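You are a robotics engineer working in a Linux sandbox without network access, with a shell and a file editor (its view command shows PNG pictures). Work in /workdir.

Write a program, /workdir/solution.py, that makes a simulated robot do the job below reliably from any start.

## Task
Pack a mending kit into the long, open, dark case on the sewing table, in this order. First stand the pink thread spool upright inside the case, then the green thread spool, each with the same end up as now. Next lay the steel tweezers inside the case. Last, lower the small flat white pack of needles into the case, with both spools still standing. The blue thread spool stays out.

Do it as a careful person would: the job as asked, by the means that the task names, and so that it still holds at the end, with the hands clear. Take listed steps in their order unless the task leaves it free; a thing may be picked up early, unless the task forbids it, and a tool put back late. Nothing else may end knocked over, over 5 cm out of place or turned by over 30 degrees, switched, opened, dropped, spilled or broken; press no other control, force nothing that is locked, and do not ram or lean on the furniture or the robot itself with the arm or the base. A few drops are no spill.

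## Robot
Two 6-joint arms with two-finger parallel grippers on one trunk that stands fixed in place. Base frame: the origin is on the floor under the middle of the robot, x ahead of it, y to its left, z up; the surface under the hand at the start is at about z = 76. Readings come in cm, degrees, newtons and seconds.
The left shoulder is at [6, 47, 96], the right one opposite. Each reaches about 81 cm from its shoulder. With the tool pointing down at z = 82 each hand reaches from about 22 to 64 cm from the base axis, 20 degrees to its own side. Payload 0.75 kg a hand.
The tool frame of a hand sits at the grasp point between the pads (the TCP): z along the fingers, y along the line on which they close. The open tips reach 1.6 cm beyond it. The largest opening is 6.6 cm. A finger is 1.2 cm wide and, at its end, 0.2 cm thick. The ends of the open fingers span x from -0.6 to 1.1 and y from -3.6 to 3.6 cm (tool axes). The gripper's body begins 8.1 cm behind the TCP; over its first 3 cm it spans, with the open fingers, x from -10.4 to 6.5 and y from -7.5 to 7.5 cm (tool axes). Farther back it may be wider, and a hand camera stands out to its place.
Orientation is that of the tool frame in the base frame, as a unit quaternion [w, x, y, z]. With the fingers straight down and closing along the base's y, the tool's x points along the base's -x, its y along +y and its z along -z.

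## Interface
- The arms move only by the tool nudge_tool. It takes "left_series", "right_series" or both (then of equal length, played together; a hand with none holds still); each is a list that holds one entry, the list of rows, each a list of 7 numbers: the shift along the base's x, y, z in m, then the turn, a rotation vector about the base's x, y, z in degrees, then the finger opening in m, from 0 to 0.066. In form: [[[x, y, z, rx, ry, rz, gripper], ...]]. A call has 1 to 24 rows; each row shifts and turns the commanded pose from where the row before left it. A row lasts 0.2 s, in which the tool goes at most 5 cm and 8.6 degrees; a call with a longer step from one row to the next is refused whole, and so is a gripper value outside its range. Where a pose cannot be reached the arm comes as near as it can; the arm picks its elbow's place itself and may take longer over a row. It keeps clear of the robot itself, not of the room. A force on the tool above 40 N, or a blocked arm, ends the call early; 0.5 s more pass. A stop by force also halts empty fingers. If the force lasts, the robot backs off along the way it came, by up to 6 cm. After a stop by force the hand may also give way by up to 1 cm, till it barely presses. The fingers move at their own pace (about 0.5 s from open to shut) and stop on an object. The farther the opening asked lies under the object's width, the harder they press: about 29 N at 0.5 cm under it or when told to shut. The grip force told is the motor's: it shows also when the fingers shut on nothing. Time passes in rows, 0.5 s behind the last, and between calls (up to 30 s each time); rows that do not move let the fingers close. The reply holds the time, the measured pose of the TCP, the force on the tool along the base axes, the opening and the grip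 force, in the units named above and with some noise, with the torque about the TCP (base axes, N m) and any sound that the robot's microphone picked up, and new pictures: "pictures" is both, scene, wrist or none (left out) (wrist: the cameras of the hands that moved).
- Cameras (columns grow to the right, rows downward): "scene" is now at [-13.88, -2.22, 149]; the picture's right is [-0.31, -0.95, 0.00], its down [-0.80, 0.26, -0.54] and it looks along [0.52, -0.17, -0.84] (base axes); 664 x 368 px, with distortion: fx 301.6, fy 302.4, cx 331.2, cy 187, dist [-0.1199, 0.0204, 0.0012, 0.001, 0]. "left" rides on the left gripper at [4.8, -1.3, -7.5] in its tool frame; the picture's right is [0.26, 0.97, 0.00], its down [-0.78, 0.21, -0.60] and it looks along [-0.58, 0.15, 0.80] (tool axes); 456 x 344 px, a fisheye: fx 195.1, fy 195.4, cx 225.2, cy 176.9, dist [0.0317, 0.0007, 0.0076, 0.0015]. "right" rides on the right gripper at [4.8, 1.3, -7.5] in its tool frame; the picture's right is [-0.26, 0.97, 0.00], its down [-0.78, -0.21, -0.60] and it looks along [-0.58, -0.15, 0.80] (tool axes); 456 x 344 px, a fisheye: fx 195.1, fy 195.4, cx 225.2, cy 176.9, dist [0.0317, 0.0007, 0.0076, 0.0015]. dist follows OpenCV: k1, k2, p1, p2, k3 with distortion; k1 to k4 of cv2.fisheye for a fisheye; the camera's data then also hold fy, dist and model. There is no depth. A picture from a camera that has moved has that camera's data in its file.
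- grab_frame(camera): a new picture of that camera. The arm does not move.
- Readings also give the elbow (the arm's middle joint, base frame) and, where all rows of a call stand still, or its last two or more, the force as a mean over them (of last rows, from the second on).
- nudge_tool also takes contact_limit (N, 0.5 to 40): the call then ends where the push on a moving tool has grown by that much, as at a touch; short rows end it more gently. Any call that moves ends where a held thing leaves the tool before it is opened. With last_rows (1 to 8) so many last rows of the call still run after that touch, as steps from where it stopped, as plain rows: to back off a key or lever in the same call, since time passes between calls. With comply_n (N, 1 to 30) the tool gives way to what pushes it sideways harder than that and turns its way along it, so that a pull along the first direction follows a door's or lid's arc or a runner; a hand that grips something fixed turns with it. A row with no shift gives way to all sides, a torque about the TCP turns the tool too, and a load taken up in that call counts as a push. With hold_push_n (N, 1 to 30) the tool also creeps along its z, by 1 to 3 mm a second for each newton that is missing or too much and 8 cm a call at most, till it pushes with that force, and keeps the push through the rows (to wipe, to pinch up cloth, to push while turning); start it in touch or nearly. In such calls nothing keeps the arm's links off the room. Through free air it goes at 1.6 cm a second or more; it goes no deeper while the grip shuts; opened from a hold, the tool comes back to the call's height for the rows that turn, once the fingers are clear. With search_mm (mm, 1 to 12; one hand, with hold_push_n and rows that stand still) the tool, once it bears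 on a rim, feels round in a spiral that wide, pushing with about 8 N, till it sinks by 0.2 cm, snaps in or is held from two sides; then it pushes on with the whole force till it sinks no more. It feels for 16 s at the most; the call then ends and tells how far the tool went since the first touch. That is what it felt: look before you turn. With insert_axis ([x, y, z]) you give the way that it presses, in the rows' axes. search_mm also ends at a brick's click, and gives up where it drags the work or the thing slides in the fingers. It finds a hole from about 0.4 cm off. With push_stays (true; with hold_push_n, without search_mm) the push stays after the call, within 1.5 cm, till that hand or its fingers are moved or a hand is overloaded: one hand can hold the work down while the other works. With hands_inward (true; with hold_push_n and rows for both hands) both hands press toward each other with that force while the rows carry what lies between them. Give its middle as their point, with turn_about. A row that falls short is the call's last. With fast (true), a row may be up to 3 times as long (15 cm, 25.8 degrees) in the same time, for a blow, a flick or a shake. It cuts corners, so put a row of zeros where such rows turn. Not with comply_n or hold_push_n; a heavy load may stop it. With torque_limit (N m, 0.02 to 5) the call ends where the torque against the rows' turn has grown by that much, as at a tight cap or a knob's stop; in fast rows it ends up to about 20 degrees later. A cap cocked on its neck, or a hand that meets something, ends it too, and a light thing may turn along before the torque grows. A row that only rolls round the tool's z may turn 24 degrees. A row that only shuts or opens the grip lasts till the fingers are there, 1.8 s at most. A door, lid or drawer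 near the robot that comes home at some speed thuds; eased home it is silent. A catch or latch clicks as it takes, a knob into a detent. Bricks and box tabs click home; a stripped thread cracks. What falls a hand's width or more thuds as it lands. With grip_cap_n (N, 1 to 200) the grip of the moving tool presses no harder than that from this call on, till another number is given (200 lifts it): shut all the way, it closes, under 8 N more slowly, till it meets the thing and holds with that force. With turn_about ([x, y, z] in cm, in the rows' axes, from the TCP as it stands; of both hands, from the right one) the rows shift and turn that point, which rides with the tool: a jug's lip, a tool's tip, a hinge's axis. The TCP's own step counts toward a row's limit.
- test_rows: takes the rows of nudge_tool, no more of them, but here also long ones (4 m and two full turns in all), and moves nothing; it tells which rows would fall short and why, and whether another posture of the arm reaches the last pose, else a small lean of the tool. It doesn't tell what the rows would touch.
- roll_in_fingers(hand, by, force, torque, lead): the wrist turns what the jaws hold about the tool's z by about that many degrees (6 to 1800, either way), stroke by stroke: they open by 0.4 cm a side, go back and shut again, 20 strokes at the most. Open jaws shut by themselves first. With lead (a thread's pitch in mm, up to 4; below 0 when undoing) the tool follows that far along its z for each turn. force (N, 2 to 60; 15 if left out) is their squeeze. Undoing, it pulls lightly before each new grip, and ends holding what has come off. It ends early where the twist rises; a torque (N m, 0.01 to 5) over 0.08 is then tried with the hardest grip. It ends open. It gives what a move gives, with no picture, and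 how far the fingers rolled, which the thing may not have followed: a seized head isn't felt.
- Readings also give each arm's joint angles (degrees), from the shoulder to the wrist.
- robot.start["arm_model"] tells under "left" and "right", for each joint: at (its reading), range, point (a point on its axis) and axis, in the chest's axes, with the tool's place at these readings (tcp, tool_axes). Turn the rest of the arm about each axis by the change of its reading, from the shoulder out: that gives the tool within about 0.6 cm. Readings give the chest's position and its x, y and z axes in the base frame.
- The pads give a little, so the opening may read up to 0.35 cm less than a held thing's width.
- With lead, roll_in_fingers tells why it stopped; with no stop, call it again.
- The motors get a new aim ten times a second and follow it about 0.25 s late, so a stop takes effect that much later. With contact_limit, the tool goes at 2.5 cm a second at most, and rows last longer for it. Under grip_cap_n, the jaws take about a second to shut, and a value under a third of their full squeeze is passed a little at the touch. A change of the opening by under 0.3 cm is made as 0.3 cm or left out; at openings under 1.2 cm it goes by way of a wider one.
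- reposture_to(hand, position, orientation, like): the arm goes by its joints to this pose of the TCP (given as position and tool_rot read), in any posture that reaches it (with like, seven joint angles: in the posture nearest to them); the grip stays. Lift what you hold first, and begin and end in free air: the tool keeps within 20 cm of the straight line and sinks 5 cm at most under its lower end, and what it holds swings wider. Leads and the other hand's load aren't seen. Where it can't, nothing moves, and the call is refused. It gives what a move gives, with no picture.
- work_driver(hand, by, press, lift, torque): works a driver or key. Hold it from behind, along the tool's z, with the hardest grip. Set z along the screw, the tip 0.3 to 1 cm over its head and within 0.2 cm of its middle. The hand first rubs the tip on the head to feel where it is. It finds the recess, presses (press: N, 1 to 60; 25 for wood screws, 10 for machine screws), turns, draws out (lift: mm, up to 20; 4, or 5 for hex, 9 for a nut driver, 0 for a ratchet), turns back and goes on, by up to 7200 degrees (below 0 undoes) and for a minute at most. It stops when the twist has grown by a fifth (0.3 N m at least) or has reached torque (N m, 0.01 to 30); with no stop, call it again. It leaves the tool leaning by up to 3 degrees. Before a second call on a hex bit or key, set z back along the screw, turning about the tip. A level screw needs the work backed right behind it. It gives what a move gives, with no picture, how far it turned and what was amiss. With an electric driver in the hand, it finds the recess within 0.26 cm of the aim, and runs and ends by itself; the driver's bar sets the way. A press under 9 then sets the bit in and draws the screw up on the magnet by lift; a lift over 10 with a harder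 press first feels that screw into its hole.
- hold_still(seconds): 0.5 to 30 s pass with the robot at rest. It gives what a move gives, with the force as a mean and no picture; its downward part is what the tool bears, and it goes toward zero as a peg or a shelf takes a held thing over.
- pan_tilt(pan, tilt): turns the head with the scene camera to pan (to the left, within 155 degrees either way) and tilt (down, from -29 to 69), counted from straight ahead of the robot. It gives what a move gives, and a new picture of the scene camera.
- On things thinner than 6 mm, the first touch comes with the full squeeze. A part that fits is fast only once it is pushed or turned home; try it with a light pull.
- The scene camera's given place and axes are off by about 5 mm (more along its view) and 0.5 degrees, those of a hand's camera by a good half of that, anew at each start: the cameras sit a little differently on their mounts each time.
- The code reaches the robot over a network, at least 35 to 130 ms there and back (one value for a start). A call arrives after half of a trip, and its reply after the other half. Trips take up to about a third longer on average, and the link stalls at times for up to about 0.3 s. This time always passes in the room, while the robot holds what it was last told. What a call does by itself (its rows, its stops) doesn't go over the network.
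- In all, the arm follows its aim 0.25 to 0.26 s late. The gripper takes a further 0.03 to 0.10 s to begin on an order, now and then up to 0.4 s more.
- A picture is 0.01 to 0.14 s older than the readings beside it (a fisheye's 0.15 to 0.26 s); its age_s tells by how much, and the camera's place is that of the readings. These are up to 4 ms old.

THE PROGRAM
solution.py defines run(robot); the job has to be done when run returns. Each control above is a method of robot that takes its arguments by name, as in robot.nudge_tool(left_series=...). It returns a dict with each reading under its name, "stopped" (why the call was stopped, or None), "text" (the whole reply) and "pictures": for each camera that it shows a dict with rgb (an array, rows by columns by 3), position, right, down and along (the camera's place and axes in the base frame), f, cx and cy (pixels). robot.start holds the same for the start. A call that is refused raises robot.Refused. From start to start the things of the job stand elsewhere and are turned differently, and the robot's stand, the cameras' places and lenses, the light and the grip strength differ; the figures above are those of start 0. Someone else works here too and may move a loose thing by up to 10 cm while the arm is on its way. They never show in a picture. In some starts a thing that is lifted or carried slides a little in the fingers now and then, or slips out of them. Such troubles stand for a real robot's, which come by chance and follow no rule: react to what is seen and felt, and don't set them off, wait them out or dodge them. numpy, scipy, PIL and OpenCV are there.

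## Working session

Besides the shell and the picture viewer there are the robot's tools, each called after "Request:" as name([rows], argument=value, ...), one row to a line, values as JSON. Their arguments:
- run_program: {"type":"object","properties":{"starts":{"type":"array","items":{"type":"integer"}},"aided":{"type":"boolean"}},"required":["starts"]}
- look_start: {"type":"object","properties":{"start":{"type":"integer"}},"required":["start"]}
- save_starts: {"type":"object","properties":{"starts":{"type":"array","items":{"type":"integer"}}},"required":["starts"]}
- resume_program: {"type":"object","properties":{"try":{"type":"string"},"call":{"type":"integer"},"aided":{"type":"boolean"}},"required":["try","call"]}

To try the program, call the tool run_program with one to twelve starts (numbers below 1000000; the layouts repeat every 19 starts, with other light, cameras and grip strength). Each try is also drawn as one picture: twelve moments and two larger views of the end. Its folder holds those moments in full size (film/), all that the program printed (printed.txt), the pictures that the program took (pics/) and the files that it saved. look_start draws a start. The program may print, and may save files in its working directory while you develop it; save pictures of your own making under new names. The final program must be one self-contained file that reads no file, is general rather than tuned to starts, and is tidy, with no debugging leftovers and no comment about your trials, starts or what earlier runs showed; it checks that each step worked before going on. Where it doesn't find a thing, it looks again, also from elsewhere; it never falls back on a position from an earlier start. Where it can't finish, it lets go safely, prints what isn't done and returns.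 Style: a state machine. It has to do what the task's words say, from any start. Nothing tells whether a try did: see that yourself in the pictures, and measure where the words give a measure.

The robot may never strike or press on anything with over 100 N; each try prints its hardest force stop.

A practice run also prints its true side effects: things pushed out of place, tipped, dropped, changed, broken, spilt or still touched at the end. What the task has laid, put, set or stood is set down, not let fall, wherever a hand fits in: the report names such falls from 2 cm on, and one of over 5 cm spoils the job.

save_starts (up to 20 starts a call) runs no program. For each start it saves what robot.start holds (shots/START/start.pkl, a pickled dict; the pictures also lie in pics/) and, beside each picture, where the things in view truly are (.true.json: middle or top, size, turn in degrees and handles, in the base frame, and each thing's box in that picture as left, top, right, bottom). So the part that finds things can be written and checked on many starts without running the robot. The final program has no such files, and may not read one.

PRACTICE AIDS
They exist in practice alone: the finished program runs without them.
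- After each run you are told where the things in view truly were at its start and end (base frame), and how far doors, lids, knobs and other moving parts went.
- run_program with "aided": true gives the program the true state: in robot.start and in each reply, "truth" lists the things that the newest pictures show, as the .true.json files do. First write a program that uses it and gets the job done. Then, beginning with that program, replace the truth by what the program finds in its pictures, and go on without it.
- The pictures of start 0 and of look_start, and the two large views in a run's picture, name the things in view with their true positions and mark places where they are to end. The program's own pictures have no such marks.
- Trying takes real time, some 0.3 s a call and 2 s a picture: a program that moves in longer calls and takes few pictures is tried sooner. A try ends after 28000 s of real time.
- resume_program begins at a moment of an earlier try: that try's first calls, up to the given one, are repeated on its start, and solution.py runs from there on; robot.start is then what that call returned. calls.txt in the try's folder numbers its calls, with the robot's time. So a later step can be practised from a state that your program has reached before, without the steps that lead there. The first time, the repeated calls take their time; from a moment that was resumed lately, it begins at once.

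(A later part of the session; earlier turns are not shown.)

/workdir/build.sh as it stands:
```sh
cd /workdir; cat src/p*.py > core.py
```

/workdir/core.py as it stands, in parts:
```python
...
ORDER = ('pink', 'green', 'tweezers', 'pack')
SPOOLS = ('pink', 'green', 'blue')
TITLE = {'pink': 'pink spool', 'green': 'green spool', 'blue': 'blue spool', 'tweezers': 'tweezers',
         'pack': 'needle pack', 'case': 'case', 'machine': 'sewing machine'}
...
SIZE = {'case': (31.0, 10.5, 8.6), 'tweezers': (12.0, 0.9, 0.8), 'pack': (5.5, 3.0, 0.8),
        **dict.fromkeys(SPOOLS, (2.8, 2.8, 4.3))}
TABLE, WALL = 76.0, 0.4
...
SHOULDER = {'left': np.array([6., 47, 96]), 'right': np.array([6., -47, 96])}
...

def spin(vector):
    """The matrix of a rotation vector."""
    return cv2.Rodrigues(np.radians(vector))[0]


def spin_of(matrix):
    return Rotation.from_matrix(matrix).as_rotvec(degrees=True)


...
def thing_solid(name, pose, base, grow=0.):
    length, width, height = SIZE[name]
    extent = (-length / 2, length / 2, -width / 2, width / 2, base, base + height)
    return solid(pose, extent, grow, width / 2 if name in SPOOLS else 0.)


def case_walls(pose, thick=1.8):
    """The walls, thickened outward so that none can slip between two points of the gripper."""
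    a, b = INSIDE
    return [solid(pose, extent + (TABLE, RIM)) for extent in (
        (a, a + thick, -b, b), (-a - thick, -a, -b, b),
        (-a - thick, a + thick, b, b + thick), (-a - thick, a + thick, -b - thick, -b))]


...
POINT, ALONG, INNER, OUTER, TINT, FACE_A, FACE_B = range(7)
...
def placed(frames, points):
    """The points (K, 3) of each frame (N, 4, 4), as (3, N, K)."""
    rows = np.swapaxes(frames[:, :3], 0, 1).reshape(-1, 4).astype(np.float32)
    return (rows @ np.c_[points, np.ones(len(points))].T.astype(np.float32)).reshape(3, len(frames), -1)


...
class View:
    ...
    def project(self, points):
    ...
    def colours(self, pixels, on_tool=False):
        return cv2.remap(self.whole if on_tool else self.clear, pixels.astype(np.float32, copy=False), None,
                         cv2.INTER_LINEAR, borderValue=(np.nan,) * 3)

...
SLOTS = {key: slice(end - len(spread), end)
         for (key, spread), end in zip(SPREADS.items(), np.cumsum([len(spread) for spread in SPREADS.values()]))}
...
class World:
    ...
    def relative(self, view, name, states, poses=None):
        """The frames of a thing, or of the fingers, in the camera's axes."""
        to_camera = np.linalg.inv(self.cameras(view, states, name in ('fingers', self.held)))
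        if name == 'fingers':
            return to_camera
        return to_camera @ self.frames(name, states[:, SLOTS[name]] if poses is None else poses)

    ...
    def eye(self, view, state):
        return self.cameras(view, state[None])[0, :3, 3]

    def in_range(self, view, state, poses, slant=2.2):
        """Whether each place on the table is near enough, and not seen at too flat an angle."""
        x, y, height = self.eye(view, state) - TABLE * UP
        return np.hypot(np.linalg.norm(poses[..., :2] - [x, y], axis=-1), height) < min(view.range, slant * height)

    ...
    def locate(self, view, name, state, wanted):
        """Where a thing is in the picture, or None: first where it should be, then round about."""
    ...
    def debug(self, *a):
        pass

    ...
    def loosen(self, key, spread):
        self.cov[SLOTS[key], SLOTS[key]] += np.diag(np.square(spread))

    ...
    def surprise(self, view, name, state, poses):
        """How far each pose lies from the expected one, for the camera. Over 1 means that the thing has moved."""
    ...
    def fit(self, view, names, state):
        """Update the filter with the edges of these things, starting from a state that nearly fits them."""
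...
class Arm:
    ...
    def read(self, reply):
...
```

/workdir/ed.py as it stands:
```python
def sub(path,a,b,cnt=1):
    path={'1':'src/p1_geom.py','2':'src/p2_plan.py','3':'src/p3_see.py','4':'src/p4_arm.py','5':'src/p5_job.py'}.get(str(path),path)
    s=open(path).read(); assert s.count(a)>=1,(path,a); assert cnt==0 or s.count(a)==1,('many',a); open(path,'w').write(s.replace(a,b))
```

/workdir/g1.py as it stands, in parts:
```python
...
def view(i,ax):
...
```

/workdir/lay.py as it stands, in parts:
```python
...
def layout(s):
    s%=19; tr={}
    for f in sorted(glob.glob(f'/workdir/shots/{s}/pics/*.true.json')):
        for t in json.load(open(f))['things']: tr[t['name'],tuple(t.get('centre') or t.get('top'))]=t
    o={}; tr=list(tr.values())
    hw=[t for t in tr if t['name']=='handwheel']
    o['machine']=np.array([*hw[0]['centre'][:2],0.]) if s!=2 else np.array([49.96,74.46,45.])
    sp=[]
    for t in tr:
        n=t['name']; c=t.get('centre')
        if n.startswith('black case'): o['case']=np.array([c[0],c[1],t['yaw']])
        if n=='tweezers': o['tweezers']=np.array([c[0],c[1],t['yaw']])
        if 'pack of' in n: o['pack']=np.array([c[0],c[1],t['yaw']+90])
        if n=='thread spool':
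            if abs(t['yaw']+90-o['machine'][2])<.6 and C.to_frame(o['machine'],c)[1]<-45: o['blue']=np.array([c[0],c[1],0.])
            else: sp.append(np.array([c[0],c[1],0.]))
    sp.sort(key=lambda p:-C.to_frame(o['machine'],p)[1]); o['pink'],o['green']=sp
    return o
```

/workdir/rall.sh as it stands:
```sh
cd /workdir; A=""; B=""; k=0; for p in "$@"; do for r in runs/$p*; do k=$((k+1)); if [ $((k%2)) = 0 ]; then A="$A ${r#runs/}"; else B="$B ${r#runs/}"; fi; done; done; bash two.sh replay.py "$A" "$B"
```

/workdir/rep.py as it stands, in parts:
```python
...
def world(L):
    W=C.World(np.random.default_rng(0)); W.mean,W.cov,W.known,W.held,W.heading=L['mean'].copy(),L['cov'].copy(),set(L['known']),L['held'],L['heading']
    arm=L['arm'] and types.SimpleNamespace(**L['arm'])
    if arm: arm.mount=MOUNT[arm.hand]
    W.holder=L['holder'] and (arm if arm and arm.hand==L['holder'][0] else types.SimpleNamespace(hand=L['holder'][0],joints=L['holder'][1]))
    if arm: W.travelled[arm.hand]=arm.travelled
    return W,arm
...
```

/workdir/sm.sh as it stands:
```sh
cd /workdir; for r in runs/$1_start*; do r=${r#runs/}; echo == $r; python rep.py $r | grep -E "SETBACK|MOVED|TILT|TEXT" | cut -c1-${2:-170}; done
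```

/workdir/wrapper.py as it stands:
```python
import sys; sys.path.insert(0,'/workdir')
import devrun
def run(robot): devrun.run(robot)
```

```bash
cd /workdir && cat replay.py && grep -ln "debug" *.py | grep -v "^v0\|core.py\|solution.py"
```

```text
# python replay.py RUN.. : re-run the World on the logged pictures; writes runs/RUN/looks2.pkl (rep.py reads it with env L=2)
import sys,pickle,types,time,numpy as np,core as C
np.set_printoptions(precision=1,suppress=True,linewidth=170,sign=' ')
def replay(a):
    log=pickle.load(open(f'runs/{a}/log.pkl','rb')); notes,looks=pickle.load(open(f'runs/{a}/looks.pkl','rb'))
    rb=types.SimpleNamespace(start=log[0][2]); arms={h:C.Arm(rb,h) for h in C.HANDS}; first={h:C.Arm(rb,h) for h in C.HANDS}
    W=C.World(np.random.default_rng(0)); sc={}; ev=[]; out=[]; i=0
    def dbg(n,*a):
        if isinstance(a[0],str) and a[0]=='MOVED':
            if a[1] is not None: ev.append(f'{n} MOVED {a[1]}')
        elif isinstance(a[0],str): sc[n]='n%.2f'%a[2]
        else: sc[n]='%.0f%% %.2f'%(100*a[0],a[2])+('/%.2f'%a[4] if a[4] else '')
    W.debug=dbg
    for L in looks:
        while i<L['i']:
            i+=1; k,args,r,m=log[i]; h=args.get('hand') or ([x for x in C.HANDS if x+'_series' in args]+[None])[0]
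            if m['held'] and not W.held: W.take(m['held'],arms[h])
            if W.held and not m['held']: W.release()
            if h and isinstance(r,dict): arms[h].read(r)
        for n in list(W.known):
            if n not in L['known']: W.known.discard(n)
        sc.clear(); ev.clear(); arm=L['hand'] and (first if L['i']==0 else arms)[L['hand']]; t=time.process_time()
        seen=W.look(log[L['i']][2]['pictures'][L['hand'] or 'scene'],arm,L['wanted'])
        out.append(dict(L,seen=seen,sc=dict(sc),ev=list(ev)+['MISSED %s'%W.missed]*bool(W.missed&{'case',L['name']}),mean=W.mean.copy(),cov=W.cov.copy(),known=set(W.known),heading=W.heading,t=time.process_time()-t))
    pickle.dump((notes,out),open(f'runs/{a}/looks2.pkl','wb'))
for a in sys.argv[1:]: replay(a)
devrun.py
replay.py
t1.py
t3.py
```

```bash
cd /workdir && cat > hook.py <<'EOF'
def hook(W,sc,ev):
    search,moved,share_in_view=W.search,W.moved,W.share_in_view; shares={}
    def sh(view,name,state):
        shares[name]=share_in_view(view,name,state); return shares[name]
    def se(view,name,*a,**k):
        pose,score=search(view,name,*a,**k)
        if name==W.held: sc[name]='100%% %.2f'%score
        elif name not in W.known: sc[name]='n%.2f'%score
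        elif name in sc: sc[name]+='/%.2f'%score
        else: sc[name]='%.0f%% %.2f'%(100*shares.get(name,1),score)
        return pose,score
    def mo(name,pose,state):
        if name in W.known: ev.append(f'{name} MOVED {pose-W.pose(name)}')
        return moved(name,pose,state)
    W.search,W.moved,W.share_in_view=se,mo,sh
EOF
python - <<'EOF'
import re
for f in ('devrun.py','replay.py'):
    s=open('/workdir/'+f).read()
    s=re.sub(r"    def dbg\(n,\*a\):\n(        .*\n)+","",s).replace("W.debug=dbg","hook(W,sc,ev)")
    s=s.replace("np.set_printoptions","from hook import hook\nnp.set_printoptions",1)
    open('/workdir/'+f,'w').write(s)
EOF
grep -n debug t1.py t3.py | cut -c1-200
cat > /tmp/e.py <<'EOF'
from ed import sub
sub(3, """            self.debug(name, 1, pose, score, pose, 0)
""", "")
sub(3, """            self.debug(name, 'new', pose, score)
""", "")
sub(3, """        self.debug(name, share, near, near_score, far, far_score)
""", "")
sub(3, """    def debug(self, *a):
        pass

""", "")
sub(3, """        self.debug(name, 'MOVED', pose - self.pose(name) if name in self.known else None)
""", "")
EOF
python /tmp/e.py && sh build.sh && awk 'length>120 {print FILENAME": "FNR": "$0}' src/*.py; python -m pyflakes core.py 2>&1 | head; python -m pycodestyle --max-line-length=120 core.py 2>&1 | head -3
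```

```text
t1.py:9:    W.debug=dbg; t=time.time(); seen=W.look(pic,None,ALL); L=lay.layout(s); o=f'{tag:12s} {time.time()-t:.0f}s'
t3.py:37:    W.debug=dbg; prep=W.prepare; cur={}
src/p3_see.py: 200:         inner, outer = (self.colours(self.project(placed(frames, points)), on_tool) for points in (outline[:, INNER], outside))
src/p3_see.py: 292:             found += case_walls(self.pose('case')) if open_case else [thing_solid('case', self.pose('case'), TABLE, 0.1)]
src/p3_see.py: 397:         if name in SIZE and name != 'case' and not self.in_range(view, state, self.pose(name), 5 if name in SPOOLS else 2.5):
src/p3_see.py: 462:             starts.append(poses[np.argsort(-self.score(view, name, state[None], poses))[:600 if name in SPOOLS else 40]])
src/p3_see.py: 479:             pose, score = self.search(view, name, state, [expected + self.rng.normal(size=(1500, 3)) * [0.5, 0.5, 8]], True)
src/p3_see.py: 492:         if quality < 0.85 and share > 0.45 and (wanted or name == 'case' or name in SPOOLS and share > 0.7) and name != 'machine':
src/p3_see.py: 568:                     blur = np.hypot(0.7, (0.15 if name == 'machine' else 0.04) * view.lens['f'] / np.linalg.norm(seen[:, 0], axis=0))
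src/p3_see.py: 621:                     or name == self.held and (arm is not self.holder or name == 'tweezers') or name not in (*self.known, *wanted):
src/p3_see.py: 632:             if name not in self.known or name not in ('machine', self.held) and self.surprise(view, name, state, pose[None]) > 1:
src/p3_see.py: 633:                 if name == 'tweezers' and (name not in self.known or np.linalg.norm((pose - self.pose(name))[:2]) > 2.5):
src/p3_see.py: 640:             self.loosen(name, np.linalg.norm(self.relative(view, name, self.mean[None])[0, :3, 3]) * np.array([0.003, 0.003, 0.01]) * (name != 'machine'))
src/p5_job.py: 341:         hands = sorted(hands, key=lambda hand: np.linalg.norm(SHOULDER[hand] - point) - 30 * (self.arms[hand] is self.arm))
python3.13: No module named pyflakes
python3.13: No module named pycodestyle
```

```bash
cd /workdir && cat > /tmp/e.py <<'EOF'
from ed import sub
sub(3, """        inner, outer = (self.colours(self.project(placed(frames, points)), on_tool) for points in (outline[:, INNER], outside))
""", """        inner, outer = (self.colours(self.project(placed(frames, points)), on_tool)
                        for points in (outline[:, INNER], outside))
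""")
sub(3, """            found += case_walls(self.pose('case')) if open_case else [thing_solid('case', self.pose('case'), TABLE, 0.1)]
""", """            case = self.pose('case')
            found += case_walls(case) if open_case else [thing_solid('case', case, TABLE, 0.1)]
""")
sub(3, """        if name in SIZE and name != 'case' and not self.in_range(view, state, self.pose(name), 5 if name in SPOOLS else 2.5):
""", """        if name in SMALL and not self.in_range(view, state, self.pose(name), 5 if name in SPOOLS else 2.5):
""")
sub(3, "        if name in ORDER + SPOOLS:\n", "        if name in SMALL:\n")
sub(1, """SPOOLS = ('pink', 'green', 'blue')
""", """SPOOLS = ('pink', 'green', 'blue')
SMALL = ('tweezers', 'pack', *SPOOLS)
""")
sub(3, "return [name for name in SIZE if name in self.known and name not in ('case', self.held, *without)]",
       "return [name for name in SMALL if name in self.known and name not in (self.held, *without)]")
sub(3, """            starts.append(poses[np.argsort(-self.score(view, name, state[None], poses))[:600 if name in SPOOLS else 40]])
""", """            ranking = np.argsort(-self.score(view, name, state[None], poses))
            starts.append(poses[ranking[:600 if name in SPOOLS else 40]])
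""")
sub(3, """            pose, score = self.search(view, name, state, [expected + self.rng.normal(size=(1500, 3)) * [0.5, 0.5, 8]], True)
""", """            draws = expected + self.rng.normal(size=(1500, 3)) * [0.5, 0.5, 8]
            pose, score = self.search(view, name, state, [draws], True)
""")
sub(3, """        if quality < 0.85 and share > 0.45 and (wanted or name == 'case' or name in SPOOLS and share > 0.7) and name != 'machine':
""", """        may_have_moved = name != 'machine' and (wanted or name == 'case' or name in SPOOLS and share > 0.7)
        if may_have_moved and quality < 0.85 and share > 0.45:
""")
sub(3, """                    blur = np.hypot(0.7, (0.15 if name == 'machine' else 0.04) * view.lens['f'] / np.linalg.norm(seen[:, 0], axis=0))
""", """                    scale = view.lens['f'] / np.linalg.norm(seen[:, 0], axis=0)
                    blur = np.hypot(0.7, (0.15 if name == 'machine' else 0.04) * scale)
""")
sub(3, """            if name == 'machine' and arm or name != 'machine' and 'machine' not in self.known \\
                    or name == self.held and (arm is not self.holder or name == 'tweezers') or name not in (*self.known, *wanted):
                continue
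            pose = self.locate(view, name, state, name in wanted)
            if pose is None:
                continue
            if name in self.known:
                half_turns = 180 * round((pose[2] - self.pose(name)[2]) / 180)
                if name == 'tweezers':
                    self.mean[SLOTS[name]][2] += half_turns
                else:
                    pose[2] -= half_turns
            if name not in self.known or name not in ('machine', self.held) and self.surprise(view, name, state, pose[None]) > 1:
                if name == 'tweezers' and (name not in self.known or np.linalg.norm((pose - self.pose(name))[:2]) > 2.5):
                    self.glimpse = self.eye(view, state)[:2]
                self.moved(name, pose, state)
            state[SLOTS[name]] = pose
            seen.append(name)
        self.fit(view, seen, state)
        for name in seen:
            self.loosen(name, np.linalg.norm(self.relative(view, name, self.mean[None])[0, :3, 3]) * np.array([0.003, 0.003, 0.01]) * (name != 'machine'))
""", """            pose = self.locate(view, name, state, name in wanted) if self.to_be_seen(name, arm, wanted) else None
            if pose is not None:
                self.adopt(view, name, pose, state)
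                seen.append(name)
        self.fit(view, seen, state)
        for name in set(seen) - {'machine'}:
            away = np.linalg.norm(self.relative(view, name, self.mean[None])[0, :3, 3])
            self.loosen(name, away * np.array([0.003, 0.003, 0.01]))
""")
sub(3, '''    def moved(self, name, pose, state):
''', '''    def to_be_seen(self, name, arm, wanted):
        """Whether to look for a thing in a picture of this arm's camera, or else of the head's."""
        if name == 'machine':
            return not arm
        if name == self.held:
            return arm is self.holder and name != 'tweezers'
        return 'machine' in self.known and (name in self.known or name in wanted)

    def adopt(self, view, name, pose, state):
        """Enter into the state where a thing was found. Only the tweezers' two ends can be told apart."""
        is_new = name not in self.known
        half_turns = 0 if is_new else 180 * round((pose[2] - self.pose(name)[2]) / 180)
        if name == 'tweezers':
            self.mean[SLOTS[name]][2] += half_turns
        else:
            pose[2] -= half_turns
        if is_new or name not in ('machine', self.held) and self.surprise(view, name, state, pose[None]) > 1:
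            if name == 'tweezers' and (is_new or np.linalg.norm((pose - self.pose(name))[:2]) > 2.5):
                self.glimpse = self.eye(view, state)[:2]
            self.moved(name, pose, state)
        state[SLOTS[name]] = pose

    def moved(self, name, pose, state):
''')
sub(5, """        hands = sorted(hands, key=lambda hand: np.linalg.norm(SHOULDER[hand] - point) - 30 * (self.arms[hand] is self.arm))
        for arm in [self.arm] if self.world.held else [self.arms[hand] for hand in hands]:
""", """        arms = [self.arm] if self.world.held else [self.arms[hand] for hand in hands]
        for arm in sorted(arms, key=lambda arm: np.linalg.norm(SHOULDER[arm.hand] - point) - 30 * (arm is self.arm)):
""")
sub(5, "f'the {TITLE[self.name]} is not in the fingers'", "f'the fingers do not hold the {TITLE[self.name]}'")
sub(5, "f'the {TITLE[self.name]} is not where it was'", "f'the {TITLE[self.name]} must have been moved'")
sub(5, "'the case is not where it was'", "'the case must have been moved'")
sub(1, "from collections import namedtuple\n\n", "")
EOF
python /tmp/e.py && sh build.sh && awk 'length>120 {print FILENAME": "FNR": "$0}' src/*.py; cat > lint.py <<'EOF'
import ast,re,sys
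src=open('core.py').read(); t=ast.parse(src)
names=set()
for n in ast.walk(t):
    if isinstance(n,(ast.FunctionDef,ast.ClassDef)): names.add(n.name)
    if isinstance(n,ast.Name) and isinstance(n.ctx,ast.Store): names.add(n.id)
    if isinstance(n,ast.Attribute) and isinstance(n.ctx,ast.Store): names.add(n.attr)
    if isinstance(n,ast.arg): names.add(n.arg)
print('once:',[n for n in sorted(names) if len(re.findall(r'\b'+n+r'\b',src))<2])
for f in ast.walk(t):
    if isinstance(f,ast.FunctionDef):
        st={n.id for n in ast.walk(f) if isinstance(n,ast.Name) and isinstance(n.ctx,ast.Store)}|{a.arg for a in f.args.args}
        ld={n.id for n in ast.walk(f) if isinstance(n,ast.Name) and isinstance(n.ctx,ast.Load)}
        u=st-ld-{'_','self'}
        if u: print(f.name,u)
print('blank runs:',[i for i,m in enumerate(re.finditer(r'\n{4,}',src))], 'lines',src.count('\n'))
EOF
python lint.py; bash rall.sh 016 >/dev/null 2>&1; L=2 sh sm.sh 016 | grep -v TILT
```

```text
once: ['spin']
blank runs: [0] lines 1783
== 016_start43
== 016_start46
 11 #5 desc l |pin 100% -0.02/0.75 (-0.2 0.5) pink MOVED [ 2.7 -9.  -1.8]
 11 SETBACK in descend the pink spool is not where it was
== 016_start47
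== 016_start48
== 016_start49
== 016_start50
 88 SETBACK in descend the needle pack is not where it was
 94 #23 sear r |pac 100% 0.26/1.00 (0.2 -0.2 -0) pack MOVED [ 4.9  8.3  3.5]
== 016_start56
== 016_start59
 84 SETBACK in plan no room in the case for the needle pack
```

```bash
cd /workdir && cat > /tmp/e.py <<'EOF'
from ed import sub
sub(1, '''def spin(vector):
    """The matrix of a rotation vector."""
    return cv2.Rodrigues(np.radians(vector))[0]


def spin_of(matrix):
''', '''def spin_of(matrix):
    """The rotation vector of a matrix."""
''')
s=open('src/p4_arm.py').read().rstrip('\n')+'\n\n'; open('src/p4_arm.py','w').write(s)
EOF
python /tmp/e.py; sh build.sh; python lint.py; grep -n -B3 "^# ------" core.py | head -40; cp wrapper.py solution.py
```

```text
once: []
blank runs: [0] lines 1779
7-import numpy as np
8-from scipy.spatial.transform import Rotation
9-
10:# ------------------------------------------------------------------------------------------ models
--
260-    return grid(along, (-width / 2, width / 2), [0])
261-
262-
263:# ---------------------------------------------------------------------------------------- planning
--
583-    return None
584-
585-
586:# ------------------------------------------------------------------------------------------ seeing
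--
1270-        self.held = self.holder = None
1271-        self.loosen('case', (0.15, 0.15, 0.5))
1272-
1273:# ----------------------------------------------------------------------------------- moving an arm
--
1386-
1387-
1388-
1389:# ------------------------------------------------------------------------------------------ the job
```

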